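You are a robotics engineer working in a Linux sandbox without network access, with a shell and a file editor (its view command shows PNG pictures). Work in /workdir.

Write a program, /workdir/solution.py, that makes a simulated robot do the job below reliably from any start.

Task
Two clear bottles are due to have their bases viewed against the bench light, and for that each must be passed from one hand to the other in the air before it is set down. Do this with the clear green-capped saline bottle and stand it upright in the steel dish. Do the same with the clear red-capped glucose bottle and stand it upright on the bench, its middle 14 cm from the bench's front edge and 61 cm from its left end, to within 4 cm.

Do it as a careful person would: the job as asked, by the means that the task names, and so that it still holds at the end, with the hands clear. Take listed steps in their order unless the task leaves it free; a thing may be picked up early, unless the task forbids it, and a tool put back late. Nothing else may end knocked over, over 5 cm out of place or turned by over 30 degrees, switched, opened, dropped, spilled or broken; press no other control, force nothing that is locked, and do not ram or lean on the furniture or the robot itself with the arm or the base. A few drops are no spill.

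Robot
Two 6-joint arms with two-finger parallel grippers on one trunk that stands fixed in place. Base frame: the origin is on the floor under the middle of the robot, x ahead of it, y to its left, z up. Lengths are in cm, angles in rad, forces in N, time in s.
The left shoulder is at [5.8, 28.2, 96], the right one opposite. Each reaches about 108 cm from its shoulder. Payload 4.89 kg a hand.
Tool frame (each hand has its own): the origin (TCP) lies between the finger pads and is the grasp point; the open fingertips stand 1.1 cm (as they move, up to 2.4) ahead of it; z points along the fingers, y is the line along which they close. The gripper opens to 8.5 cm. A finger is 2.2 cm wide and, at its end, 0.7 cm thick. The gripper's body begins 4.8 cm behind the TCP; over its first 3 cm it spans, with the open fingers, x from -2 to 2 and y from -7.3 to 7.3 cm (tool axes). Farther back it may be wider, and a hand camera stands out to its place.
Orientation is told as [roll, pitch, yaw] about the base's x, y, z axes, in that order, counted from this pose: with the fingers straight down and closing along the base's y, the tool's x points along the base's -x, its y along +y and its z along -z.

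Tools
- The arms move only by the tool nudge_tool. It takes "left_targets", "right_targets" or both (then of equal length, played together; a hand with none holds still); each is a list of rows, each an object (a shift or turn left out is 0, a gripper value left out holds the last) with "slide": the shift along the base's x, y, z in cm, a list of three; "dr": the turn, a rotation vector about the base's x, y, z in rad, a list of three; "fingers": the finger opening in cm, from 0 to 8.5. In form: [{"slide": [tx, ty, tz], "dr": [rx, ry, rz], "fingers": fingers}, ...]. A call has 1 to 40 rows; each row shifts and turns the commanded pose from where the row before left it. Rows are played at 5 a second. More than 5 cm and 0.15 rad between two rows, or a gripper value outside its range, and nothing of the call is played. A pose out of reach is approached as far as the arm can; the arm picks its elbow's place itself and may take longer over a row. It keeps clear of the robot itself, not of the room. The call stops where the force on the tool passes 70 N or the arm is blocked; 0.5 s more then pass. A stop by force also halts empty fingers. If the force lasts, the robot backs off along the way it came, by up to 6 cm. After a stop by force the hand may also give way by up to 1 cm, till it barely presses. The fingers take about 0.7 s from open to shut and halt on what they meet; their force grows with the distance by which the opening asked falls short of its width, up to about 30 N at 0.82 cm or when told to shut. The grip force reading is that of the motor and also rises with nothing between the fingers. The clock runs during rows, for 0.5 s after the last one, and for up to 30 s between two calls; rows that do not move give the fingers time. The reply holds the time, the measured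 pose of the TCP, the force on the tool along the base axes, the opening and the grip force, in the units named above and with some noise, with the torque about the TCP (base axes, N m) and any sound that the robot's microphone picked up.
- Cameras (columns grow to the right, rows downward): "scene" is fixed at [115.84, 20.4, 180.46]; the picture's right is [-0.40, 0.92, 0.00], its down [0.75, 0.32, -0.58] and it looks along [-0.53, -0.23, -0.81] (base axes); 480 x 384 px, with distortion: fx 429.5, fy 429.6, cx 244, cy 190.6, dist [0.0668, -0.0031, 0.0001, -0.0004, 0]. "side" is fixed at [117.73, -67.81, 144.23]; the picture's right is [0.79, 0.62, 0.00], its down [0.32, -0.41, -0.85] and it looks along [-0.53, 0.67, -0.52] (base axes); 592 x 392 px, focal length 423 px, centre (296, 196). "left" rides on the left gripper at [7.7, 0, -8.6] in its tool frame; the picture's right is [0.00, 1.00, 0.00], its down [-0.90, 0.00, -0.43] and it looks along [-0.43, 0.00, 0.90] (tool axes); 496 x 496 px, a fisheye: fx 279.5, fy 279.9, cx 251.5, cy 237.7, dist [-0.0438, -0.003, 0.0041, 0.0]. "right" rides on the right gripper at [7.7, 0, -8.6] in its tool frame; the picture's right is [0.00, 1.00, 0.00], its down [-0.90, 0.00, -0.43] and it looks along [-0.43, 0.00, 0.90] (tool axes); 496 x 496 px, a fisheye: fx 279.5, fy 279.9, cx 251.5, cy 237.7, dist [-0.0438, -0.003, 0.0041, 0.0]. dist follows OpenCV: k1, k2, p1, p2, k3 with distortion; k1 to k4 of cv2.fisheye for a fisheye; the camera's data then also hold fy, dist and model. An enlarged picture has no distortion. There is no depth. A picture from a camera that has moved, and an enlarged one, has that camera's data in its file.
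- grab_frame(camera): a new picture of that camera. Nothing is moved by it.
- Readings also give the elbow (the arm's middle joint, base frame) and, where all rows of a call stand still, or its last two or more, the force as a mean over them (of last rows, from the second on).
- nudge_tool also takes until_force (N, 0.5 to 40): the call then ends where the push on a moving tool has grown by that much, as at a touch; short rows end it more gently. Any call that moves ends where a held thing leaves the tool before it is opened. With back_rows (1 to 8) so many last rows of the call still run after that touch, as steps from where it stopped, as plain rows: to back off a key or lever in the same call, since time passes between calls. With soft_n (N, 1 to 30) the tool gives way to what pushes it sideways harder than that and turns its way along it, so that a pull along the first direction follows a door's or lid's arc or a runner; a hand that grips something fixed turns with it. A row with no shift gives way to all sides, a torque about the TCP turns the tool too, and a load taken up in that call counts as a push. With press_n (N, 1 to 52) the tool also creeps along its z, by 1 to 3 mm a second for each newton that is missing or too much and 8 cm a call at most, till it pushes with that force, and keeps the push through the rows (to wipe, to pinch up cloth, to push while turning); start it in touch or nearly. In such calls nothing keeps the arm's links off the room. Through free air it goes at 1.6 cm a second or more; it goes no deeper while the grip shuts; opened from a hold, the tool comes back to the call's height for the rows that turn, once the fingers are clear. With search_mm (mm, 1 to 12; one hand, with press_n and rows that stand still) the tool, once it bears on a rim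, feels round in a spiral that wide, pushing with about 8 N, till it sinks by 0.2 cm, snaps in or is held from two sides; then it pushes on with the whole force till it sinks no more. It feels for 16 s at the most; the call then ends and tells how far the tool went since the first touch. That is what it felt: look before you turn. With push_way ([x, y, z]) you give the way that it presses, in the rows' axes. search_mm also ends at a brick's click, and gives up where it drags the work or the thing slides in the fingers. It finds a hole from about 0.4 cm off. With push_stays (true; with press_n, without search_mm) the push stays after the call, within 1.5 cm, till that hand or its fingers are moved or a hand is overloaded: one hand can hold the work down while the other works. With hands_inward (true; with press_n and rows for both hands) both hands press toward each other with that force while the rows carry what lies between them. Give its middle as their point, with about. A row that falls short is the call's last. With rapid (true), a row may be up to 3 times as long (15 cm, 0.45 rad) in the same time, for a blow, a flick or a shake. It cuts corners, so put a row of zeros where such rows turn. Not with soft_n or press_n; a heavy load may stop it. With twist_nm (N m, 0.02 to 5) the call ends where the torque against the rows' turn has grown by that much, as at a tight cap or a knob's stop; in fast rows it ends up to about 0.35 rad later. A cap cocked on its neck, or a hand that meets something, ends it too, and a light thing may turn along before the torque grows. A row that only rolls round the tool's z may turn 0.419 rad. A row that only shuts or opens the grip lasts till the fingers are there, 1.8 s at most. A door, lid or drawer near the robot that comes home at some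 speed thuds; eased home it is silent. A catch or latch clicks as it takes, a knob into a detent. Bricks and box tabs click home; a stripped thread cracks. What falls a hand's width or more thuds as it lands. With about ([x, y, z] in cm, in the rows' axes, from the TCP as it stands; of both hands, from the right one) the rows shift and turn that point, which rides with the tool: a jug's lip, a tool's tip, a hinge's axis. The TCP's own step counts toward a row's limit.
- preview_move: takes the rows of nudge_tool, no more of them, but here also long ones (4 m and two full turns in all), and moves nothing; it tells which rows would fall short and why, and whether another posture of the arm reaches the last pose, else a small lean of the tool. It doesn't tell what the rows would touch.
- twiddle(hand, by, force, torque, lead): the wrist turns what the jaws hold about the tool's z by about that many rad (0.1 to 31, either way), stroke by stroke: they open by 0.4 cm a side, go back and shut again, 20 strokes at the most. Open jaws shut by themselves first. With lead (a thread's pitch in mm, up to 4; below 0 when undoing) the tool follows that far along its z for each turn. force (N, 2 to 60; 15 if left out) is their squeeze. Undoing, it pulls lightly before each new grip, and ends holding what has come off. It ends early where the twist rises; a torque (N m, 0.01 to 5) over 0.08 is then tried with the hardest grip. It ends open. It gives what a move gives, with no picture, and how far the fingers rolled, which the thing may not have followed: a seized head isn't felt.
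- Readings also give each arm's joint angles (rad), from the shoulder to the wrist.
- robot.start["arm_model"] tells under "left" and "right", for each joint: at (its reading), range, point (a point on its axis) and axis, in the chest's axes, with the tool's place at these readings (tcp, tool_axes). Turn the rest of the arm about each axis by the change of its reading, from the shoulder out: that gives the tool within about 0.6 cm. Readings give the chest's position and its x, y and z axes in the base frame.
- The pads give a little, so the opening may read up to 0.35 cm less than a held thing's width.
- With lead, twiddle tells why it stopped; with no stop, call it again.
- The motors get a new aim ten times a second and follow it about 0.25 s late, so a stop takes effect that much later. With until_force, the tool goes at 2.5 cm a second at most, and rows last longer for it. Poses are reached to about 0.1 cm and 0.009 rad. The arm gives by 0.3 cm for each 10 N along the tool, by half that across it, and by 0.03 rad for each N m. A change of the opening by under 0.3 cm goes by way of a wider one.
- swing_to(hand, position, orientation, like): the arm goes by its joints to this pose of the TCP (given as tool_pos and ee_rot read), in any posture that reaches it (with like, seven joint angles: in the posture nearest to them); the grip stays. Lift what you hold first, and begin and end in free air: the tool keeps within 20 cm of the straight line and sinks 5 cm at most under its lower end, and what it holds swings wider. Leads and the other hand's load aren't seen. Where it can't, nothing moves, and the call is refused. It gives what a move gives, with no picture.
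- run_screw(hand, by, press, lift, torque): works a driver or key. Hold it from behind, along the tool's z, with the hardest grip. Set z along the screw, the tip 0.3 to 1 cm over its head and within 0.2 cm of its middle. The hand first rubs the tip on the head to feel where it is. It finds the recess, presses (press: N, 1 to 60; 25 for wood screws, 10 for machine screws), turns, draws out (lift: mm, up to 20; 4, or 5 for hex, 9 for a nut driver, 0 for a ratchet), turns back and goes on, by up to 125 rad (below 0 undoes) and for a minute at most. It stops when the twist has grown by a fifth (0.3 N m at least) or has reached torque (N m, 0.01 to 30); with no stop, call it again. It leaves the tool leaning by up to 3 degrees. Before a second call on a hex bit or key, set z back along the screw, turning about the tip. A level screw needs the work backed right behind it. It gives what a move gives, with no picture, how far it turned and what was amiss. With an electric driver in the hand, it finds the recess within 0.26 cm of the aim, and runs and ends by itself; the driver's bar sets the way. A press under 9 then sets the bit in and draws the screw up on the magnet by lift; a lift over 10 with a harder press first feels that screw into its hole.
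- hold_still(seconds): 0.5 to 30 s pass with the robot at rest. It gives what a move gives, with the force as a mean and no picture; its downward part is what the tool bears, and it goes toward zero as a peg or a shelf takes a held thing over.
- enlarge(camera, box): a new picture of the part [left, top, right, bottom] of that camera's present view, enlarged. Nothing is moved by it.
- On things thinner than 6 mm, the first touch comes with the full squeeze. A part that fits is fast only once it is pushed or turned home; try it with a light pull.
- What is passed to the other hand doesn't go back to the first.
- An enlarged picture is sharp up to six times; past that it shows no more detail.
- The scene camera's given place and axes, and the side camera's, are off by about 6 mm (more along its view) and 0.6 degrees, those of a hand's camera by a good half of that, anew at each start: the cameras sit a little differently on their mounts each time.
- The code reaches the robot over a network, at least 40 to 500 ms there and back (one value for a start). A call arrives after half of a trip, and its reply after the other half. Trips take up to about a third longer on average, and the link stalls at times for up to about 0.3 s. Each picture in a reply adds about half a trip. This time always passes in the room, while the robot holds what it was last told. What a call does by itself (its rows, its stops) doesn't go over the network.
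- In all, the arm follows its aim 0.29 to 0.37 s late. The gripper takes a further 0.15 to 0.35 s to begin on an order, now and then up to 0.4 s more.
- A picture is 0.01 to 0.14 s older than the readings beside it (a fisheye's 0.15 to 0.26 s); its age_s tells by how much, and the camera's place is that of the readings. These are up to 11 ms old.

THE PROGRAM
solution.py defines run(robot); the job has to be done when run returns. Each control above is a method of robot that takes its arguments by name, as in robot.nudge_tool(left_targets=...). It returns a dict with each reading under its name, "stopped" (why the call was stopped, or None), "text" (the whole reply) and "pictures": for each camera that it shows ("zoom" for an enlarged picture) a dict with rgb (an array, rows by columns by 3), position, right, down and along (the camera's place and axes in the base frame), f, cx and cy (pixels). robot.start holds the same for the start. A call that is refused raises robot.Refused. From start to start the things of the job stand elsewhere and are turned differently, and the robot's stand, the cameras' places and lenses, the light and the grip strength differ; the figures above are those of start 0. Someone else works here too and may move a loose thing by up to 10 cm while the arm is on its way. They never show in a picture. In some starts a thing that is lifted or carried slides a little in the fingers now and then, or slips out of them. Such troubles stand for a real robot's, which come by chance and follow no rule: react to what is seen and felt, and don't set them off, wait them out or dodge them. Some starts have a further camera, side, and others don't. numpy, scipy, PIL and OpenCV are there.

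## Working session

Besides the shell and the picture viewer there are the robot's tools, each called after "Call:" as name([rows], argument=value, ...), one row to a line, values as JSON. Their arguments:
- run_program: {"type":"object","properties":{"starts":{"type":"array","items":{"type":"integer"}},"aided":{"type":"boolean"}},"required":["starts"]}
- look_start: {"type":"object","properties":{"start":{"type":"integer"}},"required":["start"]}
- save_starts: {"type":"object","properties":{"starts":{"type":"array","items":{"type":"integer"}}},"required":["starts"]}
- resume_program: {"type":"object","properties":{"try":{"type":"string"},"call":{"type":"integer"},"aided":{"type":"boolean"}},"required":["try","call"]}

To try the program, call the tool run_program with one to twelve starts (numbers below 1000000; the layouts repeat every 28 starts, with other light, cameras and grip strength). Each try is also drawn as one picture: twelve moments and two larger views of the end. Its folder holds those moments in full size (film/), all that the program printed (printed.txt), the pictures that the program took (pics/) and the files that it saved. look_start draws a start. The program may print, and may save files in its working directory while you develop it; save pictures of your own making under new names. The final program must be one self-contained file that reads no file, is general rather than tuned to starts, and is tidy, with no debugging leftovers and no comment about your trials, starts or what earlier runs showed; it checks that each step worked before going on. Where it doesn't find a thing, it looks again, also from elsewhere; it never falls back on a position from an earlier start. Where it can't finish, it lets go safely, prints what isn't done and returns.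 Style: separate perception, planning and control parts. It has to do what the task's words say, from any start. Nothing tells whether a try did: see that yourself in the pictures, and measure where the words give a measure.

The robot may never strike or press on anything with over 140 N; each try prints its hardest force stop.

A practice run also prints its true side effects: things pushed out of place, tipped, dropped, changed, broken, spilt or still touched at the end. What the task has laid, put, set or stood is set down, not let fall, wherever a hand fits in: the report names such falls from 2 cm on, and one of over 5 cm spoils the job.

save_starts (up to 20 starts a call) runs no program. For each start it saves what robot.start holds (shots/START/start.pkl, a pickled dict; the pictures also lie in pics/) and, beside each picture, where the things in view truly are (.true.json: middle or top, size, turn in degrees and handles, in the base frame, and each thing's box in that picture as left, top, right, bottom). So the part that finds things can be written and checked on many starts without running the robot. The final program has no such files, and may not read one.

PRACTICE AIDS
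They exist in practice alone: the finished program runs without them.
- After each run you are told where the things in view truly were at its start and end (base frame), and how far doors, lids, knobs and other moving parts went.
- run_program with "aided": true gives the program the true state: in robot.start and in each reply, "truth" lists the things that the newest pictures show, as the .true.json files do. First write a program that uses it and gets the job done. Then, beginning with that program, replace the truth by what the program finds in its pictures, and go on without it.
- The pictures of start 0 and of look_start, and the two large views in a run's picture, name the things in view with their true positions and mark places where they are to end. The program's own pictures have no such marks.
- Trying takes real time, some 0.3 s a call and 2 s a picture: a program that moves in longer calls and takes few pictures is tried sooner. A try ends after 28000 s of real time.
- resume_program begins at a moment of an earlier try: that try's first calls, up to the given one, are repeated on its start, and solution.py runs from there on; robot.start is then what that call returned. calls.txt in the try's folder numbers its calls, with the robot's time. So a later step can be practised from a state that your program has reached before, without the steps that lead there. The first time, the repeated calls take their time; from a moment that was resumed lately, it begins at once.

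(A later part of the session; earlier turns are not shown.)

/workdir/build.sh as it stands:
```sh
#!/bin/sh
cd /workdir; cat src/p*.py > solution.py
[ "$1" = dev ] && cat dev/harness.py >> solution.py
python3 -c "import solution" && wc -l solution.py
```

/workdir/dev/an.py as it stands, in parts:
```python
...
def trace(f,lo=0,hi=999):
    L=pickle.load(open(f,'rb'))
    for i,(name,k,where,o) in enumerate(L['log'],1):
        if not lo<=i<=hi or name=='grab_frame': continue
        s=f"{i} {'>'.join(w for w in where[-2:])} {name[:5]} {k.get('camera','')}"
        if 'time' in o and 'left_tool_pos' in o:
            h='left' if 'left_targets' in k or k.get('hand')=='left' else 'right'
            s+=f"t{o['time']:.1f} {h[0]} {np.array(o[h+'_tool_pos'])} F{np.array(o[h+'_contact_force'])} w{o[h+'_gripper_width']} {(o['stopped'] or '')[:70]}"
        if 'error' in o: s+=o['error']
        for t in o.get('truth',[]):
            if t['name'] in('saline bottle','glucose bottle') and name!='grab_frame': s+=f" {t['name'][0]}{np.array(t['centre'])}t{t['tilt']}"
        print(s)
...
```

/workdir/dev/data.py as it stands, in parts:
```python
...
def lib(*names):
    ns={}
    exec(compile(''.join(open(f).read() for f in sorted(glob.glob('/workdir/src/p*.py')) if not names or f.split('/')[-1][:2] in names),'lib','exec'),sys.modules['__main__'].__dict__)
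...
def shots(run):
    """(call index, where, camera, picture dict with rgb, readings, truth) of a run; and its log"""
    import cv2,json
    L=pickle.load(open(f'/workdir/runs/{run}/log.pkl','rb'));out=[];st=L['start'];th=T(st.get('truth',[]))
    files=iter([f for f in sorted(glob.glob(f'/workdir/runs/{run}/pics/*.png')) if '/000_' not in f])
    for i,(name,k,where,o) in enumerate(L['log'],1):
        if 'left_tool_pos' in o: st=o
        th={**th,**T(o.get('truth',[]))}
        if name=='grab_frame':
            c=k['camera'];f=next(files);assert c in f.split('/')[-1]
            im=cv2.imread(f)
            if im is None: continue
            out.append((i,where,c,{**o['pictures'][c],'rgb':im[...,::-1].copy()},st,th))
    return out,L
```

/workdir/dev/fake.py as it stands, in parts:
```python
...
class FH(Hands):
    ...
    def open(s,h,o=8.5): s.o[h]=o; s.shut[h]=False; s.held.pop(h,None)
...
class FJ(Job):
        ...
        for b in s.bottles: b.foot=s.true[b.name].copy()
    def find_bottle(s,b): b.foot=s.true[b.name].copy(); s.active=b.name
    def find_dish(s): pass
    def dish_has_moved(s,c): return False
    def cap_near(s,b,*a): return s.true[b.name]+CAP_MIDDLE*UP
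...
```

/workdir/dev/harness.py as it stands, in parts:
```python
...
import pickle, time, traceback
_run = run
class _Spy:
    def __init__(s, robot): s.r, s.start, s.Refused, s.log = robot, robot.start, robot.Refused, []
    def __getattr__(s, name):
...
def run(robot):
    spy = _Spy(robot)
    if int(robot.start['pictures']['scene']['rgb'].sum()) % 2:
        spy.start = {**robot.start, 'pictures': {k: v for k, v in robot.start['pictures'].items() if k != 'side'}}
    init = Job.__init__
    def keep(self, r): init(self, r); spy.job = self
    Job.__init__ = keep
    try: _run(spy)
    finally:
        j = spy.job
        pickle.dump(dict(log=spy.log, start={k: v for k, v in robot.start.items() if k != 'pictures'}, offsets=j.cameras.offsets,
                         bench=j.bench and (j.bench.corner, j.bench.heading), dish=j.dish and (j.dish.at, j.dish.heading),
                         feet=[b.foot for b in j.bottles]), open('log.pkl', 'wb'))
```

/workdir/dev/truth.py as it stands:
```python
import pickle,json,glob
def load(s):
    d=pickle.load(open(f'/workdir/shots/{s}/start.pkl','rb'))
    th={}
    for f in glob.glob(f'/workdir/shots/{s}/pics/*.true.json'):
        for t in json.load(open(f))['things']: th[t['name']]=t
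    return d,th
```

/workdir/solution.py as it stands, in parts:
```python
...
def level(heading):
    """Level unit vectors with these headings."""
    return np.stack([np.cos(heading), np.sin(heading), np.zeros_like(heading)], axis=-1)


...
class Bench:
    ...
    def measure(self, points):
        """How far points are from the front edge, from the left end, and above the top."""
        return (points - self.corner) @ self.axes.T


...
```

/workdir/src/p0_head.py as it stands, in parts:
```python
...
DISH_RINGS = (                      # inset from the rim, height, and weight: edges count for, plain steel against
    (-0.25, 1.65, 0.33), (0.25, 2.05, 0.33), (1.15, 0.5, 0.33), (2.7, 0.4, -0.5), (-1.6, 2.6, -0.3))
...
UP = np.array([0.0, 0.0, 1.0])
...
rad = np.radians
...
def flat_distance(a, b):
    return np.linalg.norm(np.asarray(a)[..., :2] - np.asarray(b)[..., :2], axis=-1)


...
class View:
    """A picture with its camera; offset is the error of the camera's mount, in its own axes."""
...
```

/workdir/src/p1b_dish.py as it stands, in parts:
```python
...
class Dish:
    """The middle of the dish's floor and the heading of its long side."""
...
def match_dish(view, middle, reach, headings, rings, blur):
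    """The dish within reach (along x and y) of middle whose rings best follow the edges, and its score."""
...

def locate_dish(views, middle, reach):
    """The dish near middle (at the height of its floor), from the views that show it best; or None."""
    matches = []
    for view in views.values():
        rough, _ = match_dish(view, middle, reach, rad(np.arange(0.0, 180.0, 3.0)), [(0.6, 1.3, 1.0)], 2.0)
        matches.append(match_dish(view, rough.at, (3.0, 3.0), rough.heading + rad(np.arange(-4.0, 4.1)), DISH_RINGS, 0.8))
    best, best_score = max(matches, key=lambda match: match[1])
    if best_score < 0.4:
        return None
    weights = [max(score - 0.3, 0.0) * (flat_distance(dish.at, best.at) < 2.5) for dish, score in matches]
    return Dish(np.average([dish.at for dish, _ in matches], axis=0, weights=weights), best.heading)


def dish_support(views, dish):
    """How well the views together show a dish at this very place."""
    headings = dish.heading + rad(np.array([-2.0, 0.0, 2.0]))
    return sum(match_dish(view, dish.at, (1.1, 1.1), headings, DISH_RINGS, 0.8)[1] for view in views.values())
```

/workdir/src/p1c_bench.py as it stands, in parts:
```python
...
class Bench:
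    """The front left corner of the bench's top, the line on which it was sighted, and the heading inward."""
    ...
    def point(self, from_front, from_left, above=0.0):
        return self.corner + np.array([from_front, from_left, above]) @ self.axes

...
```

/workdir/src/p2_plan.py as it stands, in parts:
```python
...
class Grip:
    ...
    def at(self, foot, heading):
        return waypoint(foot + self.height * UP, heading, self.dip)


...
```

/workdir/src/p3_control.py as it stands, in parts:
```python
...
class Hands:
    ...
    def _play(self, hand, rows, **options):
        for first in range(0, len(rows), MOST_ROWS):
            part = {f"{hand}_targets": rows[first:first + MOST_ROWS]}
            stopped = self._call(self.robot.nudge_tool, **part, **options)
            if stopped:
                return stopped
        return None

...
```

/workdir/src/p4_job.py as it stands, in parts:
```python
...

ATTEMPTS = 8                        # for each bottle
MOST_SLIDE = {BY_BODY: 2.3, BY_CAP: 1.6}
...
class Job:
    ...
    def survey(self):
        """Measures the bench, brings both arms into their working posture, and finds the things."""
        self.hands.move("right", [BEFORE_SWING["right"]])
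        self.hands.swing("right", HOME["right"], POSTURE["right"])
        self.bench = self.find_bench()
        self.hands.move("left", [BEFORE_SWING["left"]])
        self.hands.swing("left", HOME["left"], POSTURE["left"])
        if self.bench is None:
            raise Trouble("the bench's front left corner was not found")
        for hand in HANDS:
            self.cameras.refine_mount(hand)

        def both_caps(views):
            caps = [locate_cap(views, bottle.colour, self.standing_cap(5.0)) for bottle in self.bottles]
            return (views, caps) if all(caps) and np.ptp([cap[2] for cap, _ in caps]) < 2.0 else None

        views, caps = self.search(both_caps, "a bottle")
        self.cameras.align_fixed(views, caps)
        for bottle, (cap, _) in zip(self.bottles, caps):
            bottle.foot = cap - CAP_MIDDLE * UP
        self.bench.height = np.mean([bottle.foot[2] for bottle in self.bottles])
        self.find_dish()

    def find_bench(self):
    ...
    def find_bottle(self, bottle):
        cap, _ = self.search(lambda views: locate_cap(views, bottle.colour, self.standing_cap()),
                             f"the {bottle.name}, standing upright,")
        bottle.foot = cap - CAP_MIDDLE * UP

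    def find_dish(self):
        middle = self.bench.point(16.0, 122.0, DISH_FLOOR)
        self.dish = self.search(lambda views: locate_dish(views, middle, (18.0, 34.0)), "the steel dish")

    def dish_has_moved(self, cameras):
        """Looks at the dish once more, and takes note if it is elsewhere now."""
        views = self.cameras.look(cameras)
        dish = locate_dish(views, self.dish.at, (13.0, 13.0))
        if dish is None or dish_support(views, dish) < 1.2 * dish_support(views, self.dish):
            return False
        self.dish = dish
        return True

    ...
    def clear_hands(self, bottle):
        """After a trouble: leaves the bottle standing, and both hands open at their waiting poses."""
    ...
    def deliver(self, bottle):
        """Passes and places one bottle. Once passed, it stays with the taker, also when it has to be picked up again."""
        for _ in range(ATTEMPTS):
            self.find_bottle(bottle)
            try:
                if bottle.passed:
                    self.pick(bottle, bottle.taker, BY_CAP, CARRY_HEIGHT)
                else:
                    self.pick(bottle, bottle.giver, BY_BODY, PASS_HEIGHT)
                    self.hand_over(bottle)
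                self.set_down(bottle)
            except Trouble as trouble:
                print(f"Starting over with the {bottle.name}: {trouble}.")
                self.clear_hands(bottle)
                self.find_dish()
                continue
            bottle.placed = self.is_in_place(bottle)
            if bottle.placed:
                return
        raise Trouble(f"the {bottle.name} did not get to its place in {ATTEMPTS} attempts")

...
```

```bash
cd /workdir; python3 - <<'E' 2>&1 | head -50
import pickle,glob,numpy as np,sys
sys.path.insert(0,'dev')
from data import *
np.set_printoptions(precision=1,suppress=True,linewidth=200)
for f in sorted(glob.glob('runs/01[12]*/log.pkl')):
    L=pickle.load(open(f,'rb'));M=[(n,k,w,o) for n,k,w,o in L['log'] if n=='nudge_tool'];line=''
    for (n,k,w,o),(n2,k2,w2,o2) in zip(M,M[1:]):
        if w[-1]=='close' and 'carry' in w2:
            h='left' if 'left_targets' in k else 'right'
            nm=min((t for t in o2['truth'] if 'bottle' in t['name']),key=lambda t:np.linalg.norm(np.subtract(t['centre'],o[h+'_tool_pos'])))
            r=(np.array(nm['centre'])-o2[h+'_tool_pos'])
            line+=f" {h[0]}:F{o[h+'_grip_force']:.0f} w{o[h+'_gripper_width']:.2f} dz{r[2]-1.1:.1f}|"
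    print(f.split('/')[1][-2:],line)
E
```

```text
30  l:F31 w6.72 dz0.1| r:F32 w6.67 dz-0.1|
31  l:F28 w6.70 dz0.1| r:F28 w6.70 dz0.1|
35  l:F23 w6.69 dz0.1| r:F24 w6.65 dz-0.1|
41  l:F24 w6.73 dz0.1| r:F24 w6.67 dz-0.1|
42  l:F34 w6.67 dz-0.0| r:F33 w6.68 dz0.1|
43  l:F30 w6.72 dz0.0| r:F31 w6.76 dz-0.1|
44  l:F37 w6.62 dz-6.9| l:F38 w6.64 dz0.2| r:F37 w6.65 dz0.1|
45  l:F20 w6.72 dz0.1| r:F20 w6.71 dz0.1|
46  l:F22 w6.63 dz-0.1| r:F22 w6.74 dz-0.0|
47  l:F27 w6.63 dz0.2| r:F26 w6.72 dz-0.1|
48  l:F38 w6.67 dz0.0| r:F39 w6.70 dz-7.0| r:F38 w6.63 dz-0.1|
49  l:F27 w6.73 dz0.1| r:F27 w6.65 dz-0.0|
50  l:F43 w6.67 dz-6.8| l:F43 w6.61 dz0.2| r:F43 w6.72 dz0.0|
51  l:F23 w6.70 dz-6.9| l:F23 w6.67 dz0.1| r:F23 w6.68 dz-0.7|
52  l:F36 w6.66 dz-2.7| l:F37 w6.63 dz-7.0| l:F37 w6.69 dz-7.1| l:F37 w6.69 dz-3.2| l:F37 w6.66 dz-7.1| l:F36 w6.64 dz0.0| r:F37 w6.67 dz0.1|
53  l:F32 w6.70 dz0.0| r:F32 w3.73 dz-8.1| r:F32 w6.65 dz0.0| r:F32 w6.69 dz-0.2|
54  l:F24 w6.66 dz0.1| r:F23 w6.66 dz0.1|
55  l:F34 w6.65 dz0.1| r:F34 w6.70 dz0.1| r:F33 w6.74 dz0.1|
56  l:F27 w6.67 dz0.1| r:F27 w6.70 dz-0.1| l:F26 w3.69 dz-8.0|
57  l:F20 w6.68 dz0.1| r:F20 w6.64 dz0.3|
60  l:F35 w6.66 dz0.1| r:F35 w6.70 dz-0.1|
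62  l:F39 w6.71 dz0.2| r:F40 w6.66 dz-0.2|
64  l:F36 w6.64 dz-0.0| r:F37 w6.65 dz0.1|
65  l:F22 w6.67 dz-0.0| r:F22 w6.70 dz-0.1|
```

```bash
cd /workdir; export OMP_NUM_THREADS=1 OPENBLAS_NUM_THREADS=1; cat > /tmp/d2.py <<'E'
import sys,glob,os,multiprocessing as mp
sys.path.insert(0,'/workdir/dev')
from data import *
lib('p0','p1')
def one(f):
    run_=f.split('/')[-2]; S,L=shots(run_); line=''; seen=set()
    if L['dish'] is None: return None
    b=Bench(L['bench'][0],-UP,L['bench'][1])
    for i,where,c,p,st,th in S:
        if 'find_dish' not in where or c=='side': continue
        if c in seen and not (run_[-2:]=='54' and i<80 and c!='left'): continue
        seen.add(c); v=View(p,L['offsets'][c]); tr=np.array(th['steel dish']['centre'])
        rough,_=match_dish(v,b.point(16,122,0.4),(18,34),rad(np.arange(0,180,3.)),[(0.6,1.3,1.0)],2.0)
        d,s=match_dish(v,rough.at,(3,3),rough.heading+rad(np.arange(-4,4.1)),DISH_RINGS,0.8)
        line+=f" {c[0]}{s:.2f}/{np.linalg.norm(d.at[:2]-tr[:2]):.1f}"
    return f'{run_[-2:]} {tr[:2]}{line}'
with mp.Pool(2) as p: R=[r for r in p.map(one,sorted(glob.glob('/workdir/runs/01[012]*/log.pkl'))) if r]
for a,b in zip(R[::2],R[1::2]+['']): print(a,' || ',b)
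E
python3 /tmp/d2.py 2>&1 | head -20
```

```text
26 [ 74.8 -47.1] s0.67/0.9 r0.48/0.6 l0.17/1.2  ||  29 [ 77. -43.] s0.42/1.6 r0.62/0.2 l0.35/0.9
30 [ 74.8 -35. ] s0.72/0.3 r0.61/0.6 l0.20/5.7  ||  33 [ 73.3 -46.5] s0.56/0.6 r0.62/0.2 l0.29/1.2
30 [ 74.8 -35. ] s0.72/0.3 r0.63/0.4 l0.19/5.6  ||  31 [ 73. -33.] s0.69/0.2 r0.59/0.2 l0.25/6.3
35 [ 82.5 -33.7] s0.43/0.5 r0.64/0.2 l0.25/1.6  ||  41 [ 79.8 -31.2] s0.68/0.7 r0.69/0.5 l0.40/1.2
42 [ 75.  -42.3] s0.69/1.3 r0.59/0.4 l0.36/0.2  ||  43 [ 70.1 -26.2] s0.43/0.6 r0.65/0.4 l0.31/1.7
44 [ 70.4 -22.3] s0.55/3.6 r0.72/0.3 l0.29/0.8  ||  45 [ 81.6 -34.6] s0.41/0.8 r0.65/0.2 l0.36/0.7
46 [ 81.1 -34.4] s0.38/1.2 r0.54/0.4 l0.23/1.8  ||  47 [ 78.2 -29.8] s0.69/0.2 r0.55/0.3 l0.29/0.6
48 [ 72.2 -31.1] s0.64/0.5 r0.63/0.6 l0.25/3.1  ||  49 [ 75.3 -43.5] s0.50/0.2 r0.60/0.2 l0.26/2.3
50 [ 69.  -38.2] s0.66/0.1 r0.58/0.4 l0.25/1.6  ||  51 [ 79.5 -26.7] s0.75/0.9 r0.66/0.1 l0.37/0.7
52 [ 77.9 -33.7] s0.73/0.4 r0.67/0.6 l0.38/1.1  ||  53 [ 76.2 -47.4] s0.77/0.8 r0.54/0.8 l0.36/0.6
54 [ 74.8 -47.1] s0.44/0.1 r0.51/0.3 l0.16/6.3 s0.34/0.3 r0.37/0.5 s0.34/0.3 r0.32/0.2 s0.33/0.3 r0.38/0.5 s0.34/0.3 r0.44/0.8  ||  55 [ 85.2 -28.4] s0.47/0.1 r0.66/0.1 l0.36/0.3
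56 [ 79.3 -25.6] s0.64/0.9 r0.63/0.5 l0.19/8.6  ||  57 [ 77. -43.] s0.67/0.7 r0.62/0.2 l0.40/1.7
60 [ 81.2 -34.2] s0.74/0.5 r0.68/0.5 l0.31/1.5  ||  62 [ 76.1 -40.3] s0.64/0.3 r0.53/0.1 l0.36/1.1
64 [ 79.8 -32.7] s0.59/0.9 r0.55/0.7 l0.21/4.8  ||  65 [ 81.2 -22.5] s0.40/1.6 r0.68/0.6 l0.44/0.4
```

```bash
cd /workdir; python3 - <<'E'
def sub(f,a,b):
    s=open(f).read(); assert s.count(a)==1,(f,a,s.count(a)); open(f,'w').write(s.replace(a,b))
D='src/p1b_dish.py'
s=open(D).read(); a=s.index('def locate_dish'); b=s.index('def dish_support')
s=s[:a]+'''def locate_dish(views, middle, reach, least_score):
    """The dish near middle (at the height of its floor), or None. A hand's camera counts double."""
    dishes, scores, weights = [], [], []
    for view in views.values():
        rough, _ = match_dish(view, middle, reach, rad(np.arange(0.0, 180.0, 3.0)), [(0.6, 1.3, 1.0)], 2.0)
        headings = rough.heading + rad(np.arange(-4.0, 4.1))
        dish, score = match_dish(view, rough.at, (3.0, 3.0), headings, DISH_RINGS, 0.8)
        dishes.append(dish)
        scores.append(score)
        weights.append(max(score - 0.25, 0.0) * (2.0 if view.fisheye else 1.0))
    if max(scores) < least_score:
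        return None
    best, places = dishes[np.argmax(weights)], np.array([dish.at for dish in dishes])
    return Dish(np.average(places, axis=0, weights=weights * (flat_distance(places, best.at) < 2.5)), best.heading)


'''+s[b:]
open(D,'w').write(s)
J='src/p4_job.py'
sub(J,'ATTEMPTS = 8                        # for each bottle','ATTEMPTS = 20                       # for each bottle')
sub(J,'locate_dish(views, middle, (18.0, 34.0))','locate_dish(views, middle, (18.0, 34.0), 0.4)')
sub(J,'def dish_has_moved(self, cameras):','def dish_has_moved(self, cameras=None):')
sub(J,'locate_dish(views, self.dish.at, (13.0, 13.0))','locate_dish(views, self.dish.at, (13.0, 13.0), 0.3)')
sub(J,'''            self.find_dish()
            return self.dish.room''','''            self.dish_has_moved()
            return self.dish.room''')
sub(J,'''                self.clear_hands(bottle)
                self.find_dish()
''','''                self.clear_hands(bottle)
                self.dish_has_moved()
''')
sub(J,'''        for _ in range(ATTEMPTS):
            self.find_bottle(bottle)
''','''        for _ in range(ATTEMPTS):
            for each in self.bottles:
                self.find_bottle(each)
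''')
s=open('dev/fake.py').read()
s=s.replace("def find_bottle(s,b): b.foot=s.true[b.name].copy(); s.active=b.name","def find_bottle(s,b): b.foot=s.true[b.name].copy()\n    def deliver(s,b): s.active=b.name; Job.deliver(s,b)").replace("def dish_has_moved(s,c)","def dish_has_moved(s,c=None)")
open('dev/fake.py','w').write(s)
s=open('dev/harness.py').read()
s=s.replace("if int(robot.start['pictures']['scene']['rgb'].sum()) % 2:","if HIDE_SIDE and int(robot.start['pictures']['scene']['rgb'].sum()) % 2:").replace("_run = run\n","_run = run\nHIDE_SIDE = False\n")
open('dev/harness.py','w').write(s)
E
./build.sh dev
```

```text
1193 solution.py
```

Call:
run_program(starts=[101,102,103,104,105,106,107,108,109,110,111,112])

```text
start 101: the program ran to its end; ended at 160 s after 134 calls; force stops 0; side effects: none; picture: runs/013_start101/film.png
truly, at the start (base frame, cm): saline bottle middle [83.9, -11.9, 98.0], turned 153.0 degrees; steel dish middle [81.6, -34.6, 91.0], turned 170.0 degrees; glucose bottle middle [80.5, 10.5, 98.0], turned -50.0 degrees; steel bench top [113.5, -0.5, 90.0], turned -90.0 degrees
truly, at the end (base frame, cm): saline bottle middle [81.6, -34.7, 98.4], turned 80.0 degrees; steel dish middle [81.6, -34.6, 91.0], turned 170.0 degrees; glucose bottle middle [83.8, 29.3, 98.0], turned 13.0 degrees; steel bench top [113.5, -0.5, 90.0], turned -90.0 degrees
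truly, parts that move: right bench drawer slides from 0 (shut) to 400 (open) mm: 0 at the start, 0 to 0 on the way, 0 at the end; left bench drawer slides from 0 (shut) to 400 (open) mm: 0 at the start, 0 to 0 on the way, 0 at the end
Done: the saline bottle was passed from hand to hand and stands in the steel dish.
Done: the glucose bottle was passed from hand to hand and stands at its place on the bench.

start 102: the program ran to its end; ended at 188 s after 132 calls; force stops 0; side effects: none; picture: runs/013_start102/film.png
truly, at the start (base frame, cm): saline bottle middle [82.0, 0.0, 98.0], turned -90.0 degrees; steel dish middle [81.1, -34.4, 91.0], turned 30.0 degrees; glucose bottle middle [85.1, 20.2, 98.0], turned -38.0 degrees; steel bench top [113.5, 9.5, 90.0], turned -90.0 degrees
truly, at the end (base frame, cm): saline bottle middle [80.8, -34.2, 98.4], turned 177.0 degrees; steel dish middle [81.1, -34.4, 91.0], turned 30.0 degrees; glucose bottle middle [83.9, 39.1, 98.0], turned 30.0 degrees; steel bench top [113.5, 9.5, 90.0], turned -90.0 degrees; stop button middle [59.0, -58.9, 131.2], slid to -0.0 (shut 0.0, open 0.5); main switch middle [58.5, -67.1, 131.2], turned to 90.0 degrees (shut 0.0, open 90.0)
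truly, parts that move: stop button slides from 0 (shut) to 5 (open) mm: -0 at the start, -0 to -0 on the way, -0 at the end; main switch turns from 0 (shut) to 90 (open) degrees: 90 at the start, 90 to 90 on the way, 90 at the end; right bench drawer slides from 0 (shut) to 400 (open) mm: 0 at the start, 0 to 0 on the way, 0 at the end; left bench drawer slides from 0 (shut) to 400 (open) mm: 0 at the start, 0 to 0 on the way, 0 at the end; speed dial turns from 0 (shut) to 90 (open) degrees: 0 at the start, 0 to 0 on the way, 0 at the end
Done: the saline bottle was passed from hand to hand and stands in the steel dish.
Done: the glucose bottle was passed from hand to hand and stands at its place on the bench.

start 103: the program ran to its end; ended at 200 s after 134 calls; force stops 0; side effects: none; picture: runs/013_start103/film.png
truly, at the start (base frame, cm): saline bottle middle [82.0, -10.0, 98.0], turned -90.0 degrees; steel dish middle [78.2, -29.8, 91.0], turned -162.0 degrees; glucose bottle middle [78.7, 9.5, 98.0], turned -38.0 degrees; steel bench top [113.5, -0.5, 90.0], turned -90.0 degrees
truly, at the end (base frame, cm): saline bottle middle [77.8, -29.8, 98.4], turned -160.0 degrees; steel dish middle [78.2, -29.8, 91.0], turned -162.0 degrees; glucose bottle middle [84.1, 29.1, 98.0], turned 26.0 degrees; steel bench top [113.5, -0.5, 90.0], turned -90.0 degrees
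truly, parts that move: right bench drawer slides from 0 (shut) to 400 (open) mm: 0 at the start, 0 to 0 on the way, 0 at the end; left bench drawer slides from 0 (shut) to 400 (open) mm: 0 at the start, 0 to 0 on the way, 0 at the end
Done: the saline bottle was passed from hand to hand and stands in the steel dish.
Done: the glucose bottle was passed from hand to hand and stands at its place on the bench.

start 104: the program ran to its end; ended at 205 s after 132 calls; force stops 0; side effects: none; picture: runs/013_start104/film.png
truly, at the start (base frame, cm): saline bottle middle [72.0, -10.0, 98.0], turned -90.0 degrees; steel dish middle [72.2, -31.1, 91.0], turned -5.0 degrees; glucose bottle middle [74.3, 8.3, 98.0], turned 139.0 degrees; steel bench top [103.5, -0.5, 90.0], turned -90.0 degrees; wetted ampicillin vial middle [90.5, -18.0, 93.2], turned -100.0 degrees; wetted cefazolin vial middle [90.5, -13.0, 93.2], turned -102.0 degrees; blue vial rack middle [93.0, -18.0, 91.0], turned -90.0 degrees; wetted meropenem vial middle [95.5, -18.0, 93.2], turned -110.0 degrees; right bench drawer middle [78.6, -25.3, 77.2], slid to 0.0 (shut 0.0, open 40.0); wetted vancomycin vial middle [95.5, -13.0, 93.2], turned -74.0 degrees
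truly, at the end (base frame, cm): saline bottle middle [72.5, -31.0, 98.4], turned -150.0 degrees; steel dish middle [72.2, -31.1, 91.0], turned -5.0 degrees; glucose bottle middle [74.1, 28.9, 98.0], turned -159.0 degrees; steel bench top [103.5, -0.5, 90.0], turned -90.0 degrees; right bench drawer middle [78.6, -25.3, 77.2], slid to 0.0 (shut 0.0, open 40.0); wetted ampicillin vial middle [90.5, -18.0, 93.2], turned -100.0 degrees
truly, parts that move: right bench drawer slides from 0 (shut) to 400 (open) mm: 0 at the start, 0 to 0 on the way, 0 at the end; left bench drawer slides from 0 (shut) to 400 (open) mm: 0 at the start, 0 to 0 on the way, 0 at the end
Done: the saline bottle was passed from hand to hand and stands in the steel dish.
Done: the glucose bottle was passed from hand to hand and stands at its place on the bench.

start 105: the program ran to its end; ended at 247 s after 186 calls; force stops 0; side effects: none; picture: runs/013_start105/film.png
truly, at the start (base frame, cm): saline bottle middle [84.2, -6.2, 98.0], turned 153.0 degrees; steel dish middle [75.3, -43.5, 91.0], turned -13.0 degrees; glucose bottle middle [80.0, 16.3, 98.0], turned -27.0 degrees; steel bench top [108.5, 4.5, 90.0], turned -90.0 degrees; stop button middle [54.0, -63.9, 131.2], slid to -0.0 (shut 0.0, open 0.5)
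truly, at the end (base frame, cm): saline bottle middle [75.3, -43.1, 98.4], turned 61.0 degrees; steel dish middle [75.3, -43.5, 91.0], turned -13.0 degrees; glucose bottle middle [79.1, 34.2, 98.0], turned 38.0 degrees; steel bench top [108.5, 4.5, 90.0], turned -90.0 degrees
truly, parts that move: stop button slides from 0 (shut) to 5 (open) mm: -0 at the start, -0 to -0 on the way, -0 at the end; right bench drawer slides from 0 (shut) to 400 (open) mm: 0 at the start, 0 to 0 on the way, 0 at the end; left bench drawer slides from 0 (shut) to 400 (open) mm: 0 at the start, 0 to 0 on the way, 0 at the end
Starting over with the saline bottle: the saline bottle slipped in or out of the left hand.
Starting over with the saline bottle: the saline bottle slipped in or out of the left hand.
Done: the saline bottle was passed from hand to hand and stands in the steel dish.
Done: the glucose bottle was passed from hand to hand and stands at its place on the bench.

start 106: the program ran to its end; ended at 180 s after 132 calls; force stops 0; side effects: none; picture: runs/013_start106/film.png
truly, at the start (base frame, cm): saline bottle middle [69.3, -6.5, 98.0], turned 84.0 degrees; steel dish middle [69.0, -38.2, 91.0], turned -176.0 degrees; glucose bottle middle [71.6, 13.8, 98.0], turned 20.0 degrees; steel bench top [103.5, 4.5, 90.0], turned -90.0 degrees; wetted ampicillin vial middle [90.5, -13.0, 93.2], turned -100.0 degrees
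truly, at the end (base frame, cm): saline bottle middle [68.7, -38.6, 98.4], turned 8.0 degrees; steel dish middle [69.0, -38.2, 91.0], turned -176.0 degrees; glucose bottle middle [73.8, 34.1, 98.0], turned 80.0 degrees; steel bench top [103.5, 4.5, 90.0], turned -90.0 degrees; right bench drawer middle [78.6, -20.3, 77.2], slid to 0.0 (shut 0.0, open 40.0)
truly, parts that move: right bench drawer slides from 0 (shut) to 400 (open) mm: 0 at the start, 0 to 0 on the way, 0 at the end; left bench drawer slides from 0 (shut) to 400 (open) mm: 0 at the start, 0 to 0 on the way, 0 at the end; stop button slides from 0 (shut) to 5 (open) mm: -0 at the start, -0 to -0 on the way, -0 at the end
Done: the saline bottle was passed from hand to hand and stands in the steel dish.
Done: the glucose bottle was passed from hand to hand and stands at its place on the bench.

start 107: the program ran to its end; ended at 200 s after 132 calls; force stops 0; side effects: none; picture: runs/013_start107/film.png
truly, at the start (base frame, cm): saline bottle middle [79.5, 0.7, 98.0], turned -15.0 degrees; steel dish middle [79.5, -26.7, 91.0], turned -87.0 degrees; glucose bottle middle [80.9, 20.1, 98.0], turned -163.0 degrees; steel bench top [113.5, 9.5, 90.0], turned -90.0 degrees
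truly, at the end (base frame, cm): saline bottle middle [79.5, -26.6, 98.4], turned -86.0 degrees; steel dish middle [79.5, -26.7, 91.0], turned -87.0 degrees; glucose bottle middle [83.4, 38.9, 98.0], turned -98.0 degrees; steel bench top [113.5, 9.5, 90.0], turned -90.0 degrees
truly, parts that move: right bench drawer slides from 0 (shut) to 400 (open) mm: 0 at the start, 0 to 0 on the way, 0 at the end; left bench drawer slides from 0 (shut) to 400 (open) mm: 0 at the start, 0 to 0 on the way, 0 at the end; stop button slides from 0 (shut) to 5 (open) mm: -0 at the start, -0 to -0 on the way, -0 at the end; speed dial turns from 0 (shut) to 90 (open) degrees: 0 at the start, 0 to 0 on the way, 0 at the end
Done: the saline bottle was passed from hand to hand and stands in the steel dish.
Done: the glucose bottle was passed from hand to hand and stands at its place on the bench.

start 108: the program ran to its end; ended at 161 s after 132 calls; force stops 0; side effects: none; picture: runs/013_start108/film.png
truly, at the start (base frame, cm): saline bottle middle [77.1, -5.6, 98.0], turned -148.0 degrees; steel dish middle [77.9, -33.7, 91.0], turned 167.0 degrees; glucose bottle middle [80.8, 15.9, 98.0], turned -83.0 degrees; steel bench top [108.5, 4.5, 90.0], turned -90.0 degrees
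truly, at the end (base frame, cm): saline bottle middle [77.3, -33.8, 98.4], turned 138.0 degrees; steel dish middle [77.9, -33.7, 91.0], turned 167.0 degrees; glucose bottle middle [79.1, 34.1, 98.0], turned -16.0 degrees; steel bench top [108.5, 4.5, 90.0], turned -90.0 degrees
truly, parts that move: right bench drawer slides from 0 (shut) to 400 (open) mm: 0 at the start, 0 to 0 on the way, 0 at the end; left bench drawer slides from 0 (shut) to 400 (open) mm: 0 at the start, 0 to 0 on the way, 0 at the end; stop button slides from 0 (shut) to 5 (open) mm: -0 at the start, -0 to -0 on the way, -0 at the end
Done: the saline bottle was passed from hand to hand and stands in the steel dish.
Done: the glucose bottle was passed from hand to hand and stands at its place on the bench.

start 109: the program ran to its end; ended at 163 s after 132 calls; force stops 0; side effects: none; picture: runs/013_start109/film.png
truly, at the start (base frame, cm): saline bottle middle [79.6, -4.0, 98.0], turned -54.0 degrees; steel dish middle [76.2, -47.4, 91.0], turned 149.0 degrees; glucose bottle middle [79.7, 16.3, 98.0], turned -133.0 degrees; steel bench top [108.5, 4.5, 90.0], turned -90.0 degrees
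truly, at the end (base frame, cm): saline bottle middle [76.2, -47.4, 98.4], turned -165.0 degrees; steel dish middle [76.2, -47.4, 91.0], turned 149.0 degrees; glucose bottle middle [78.6, 34.0, 98.0], turned -70.0 degrees; steel bench top [108.5, 4.5, 90.0], turned -90.0 degrees
truly, parts that move: right bench drawer slides from 0 (shut) to 400 (open) mm: 0 at the start, 0 to 0 on the way, 0 at the end; left bench drawer slides from 0 (shut) to 400 (open) mm: 0 at the start, 0 to 0 on the way, 0 at the end; speed dial turns from 0 (shut) to 90 (open) degrees: 0 at the start, 0 to 0 on the way, 0 at the end; side shutter slides from 0 (shut) to 235 (open) mm: 0 at the start, 0 to 0 on the way, 0 at the end; stop button slides from 0 (shut) to 5 (open) mm: -0 at the start, -0 to -0 on the way, -0 at the end
Done: the saline bottle was passed from hand to hand and stands in the steel dish.
Done: the glucose bottle was passed from hand to hand and stands at its place on the bench.

start 110: the program ran to its end; ended at 158 s after 132 calls; force stops 0; side effects: none; picture: runs/013_start110/film.png
truly, at the start (base frame, cm): saline bottle middle [79.4, -9.9, 98.0], turned 68.0 degrees; steel dish middle [74.8, -47.1, 91.0], turned 27.0 degrees; glucose bottle middle [82.9, 10.0, 98.0], turned -103.0 degrees; steel bench top [108.5, -0.5, 90.0], turned -90.0 degrees
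truly, at the end (base frame, cm): saline bottle middle [75.3, -47.2, 98.4], turned -24.0 degrees; steel dish middle [74.8, -47.1, 91.0], turned 27.0 degrees; glucose bottle middle [79.0, 29.0, 98.0], turned -38.0 degrees; steel bench top [108.5, -0.5, 90.0], turned -90.0 degrees
truly, parts that move: right bench drawer slides from 0 (shut) to 400 (open) mm: 0 at the start, 0 to 0 on the way, 0 at the end; left bench drawer slides from 0 (shut) to 400 (open) mm: 0 at the start, 0 to 0 on the way, 0 at the end
Done: the saline bottle was passed from hand to hand and stands in the steel dish.
Done: the glucose bottle was passed from hand to hand and stands at its place on the bench.

start 111: the program ran to its end; ended at 199 s after 134 calls; force stops 0; side effects: none; picture: runs/013_start111/film.png
truly, at the start (base frame, cm): saline bottle middle [85.3, -5.3, 98.0], turned -38.0 degrees; steel dish middle [85.2, -28.4, 91.0], turned 178.0 degrees; glucose bottle middle [82.2, 13.6, 98.0], turned 163.0 degrees; steel bench top [113.5, 4.5, 90.0], turned -90.0 degrees
truly, at the end (base frame, cm): saline bottle middle [85.3, -28.4, 98.4], turned -110.0 degrees; steel dish middle [85.2, -28.4, 91.0], turned 178.0 degrees; glucose bottle middle [83.7, 34.0, 98.0], turned -132.0 degrees; steel bench top [113.5, 4.5, 90.0], turned -90.0 degrees
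truly, parts that move: right bench drawer slides from 0 (shut) to 400 (open) mm: 0 at the start, 0 to 0 on the way, 0 at the end; left bench drawer slides from 0 (shut) to 400 (open) mm: 0 at the start, 0 to 0 on the way, 0 at the end; stop button slides from 0 (shut) to 5 (open) mm: -0 at the start, -0 to -0 on the way, -0 at the end
Done: the saline bottle was passed from hand to hand and stands in the steel dish.
Done: the glucose bottle was passed from hand to hand and stands at its place on the bench.

start 112: the program ran to its end; ended at 200 s after 132 calls; force stops 0; side effects: none; picture: runs/013_start112/film.png
truly, at the start (base frame, cm): saline bottle middle [75.5, -4.8, 98.0], turned 142.0 degrees; steel dish middle [79.3, -25.6, 91.0], turned -175.0 degrees; glucose bottle middle [77.6, 15.8, 98.0], turned 180.0 degrees; steel bench top [108.5, 4.5, 90.0], turned -90.0 degrees; stop button middle [54.0, -63.9, 131.2], slid to -0.0 (shut 0.0, open 0.5)
truly, at the end (base frame, cm): saline bottle middle [79.2, -26.3, 98.4], turned 80.0 degrees; steel dish middle [79.3, -25.6, 91.0], turned -175.0 degrees; glucose bottle middle [79.3, 33.3, 98.0], turned -119.0 degrees; steel bench top [108.5, 4.5, 90.0], turned -90.0 degrees; stop button middle [54.0, -63.9, 131.2], slid to -0.0 (shut 0.0, open 0.5)
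truly, parts that move: stop button slides from 0 (shut) to 5 (open) mm: -0 at the start, -0 to -0 on the way, -0 at the end; right bench drawer slides from 0 (shut) to 400 (open) mm: 0 at the start, 0 to 0 on the way, 0 at the end; left bench drawer slides from 0 (shut) to 400 (open) mm: 0 at the start, 0 to 0 on the way, 0 at the end
Done: the saline bottle was passed from hand to hand and stands in the steel dish.
Done: the glucose bottle was passed from hand to hand and stands at its place on the bench.
```

```bash
cd /workdir; cat > dev/inject.py <<'E'

# ---- fault injection (development only) ----
_run2 = run
def run(robot):
    rng = np.random.default_rng(int(robot.start['pictures']['scene']['rgb'].sum()))
    def off(lo=6, hi=10): return rng.uniform(lo, hi) * level(np.array(rng.uniform(0, 6.28)))
    mode = int(rng.integers(3)); done = set()
    pick, set_down, moved, grasp = Job.pick, Job.set_down, Job.dish_has_moved, Job.grasp
    def bad_pick(self, bottle, *a):
        if bottle.name not in done:
            done.add(bottle.name)
            while True:
                d = off()
                if 4 < self.bench.measure(bottle.foot + d)[0] < 17 and d[1] * (1 if bottle.into_dish else -1) > -4: break
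            print('INJECT', bottle.name, d.round(1)); bottle.foot = bottle.foot + d
        return pick(self, bottle, *a)
    blind = [0]
    def bad_set_down(self, bottle):
        if bottle.into_dish and 'dish' not in done:
            done.add('dish')
            d = off(3, 10)
            if mode == 0: d = rng.choice([-1, 1]) * rng.uniform(3.5, 7) * level(np.array(self.dish.heading + np.pi / 2)); blind[0] = 2
            print('INJECT dish', d.round(1), 'blind', blind[0]); self.dish = Dish(self.dish.at + d, self.dish.heading)
        return set_down(self, bottle)
    def bad_moved(self, *a):
        if blind[0]: blind[0] -= 1; return False
        r = moved(self, *a)
        if r: print('dish seen moved', self.dish.at.round(1))
        return r
    Job.pick, Job.set_down, Job.dish_has_moved = bad_pick, bad_set_down, bad_moved
    _run2(robot)
E
./build.sh dev; sed -i 's/^HIDE_SIDE = False/HIDE_SIDE = True/' solution.py; cat dev/inject.py >> solution.py; python3 -c "import solution"
```

```text
1193 solution.py
```

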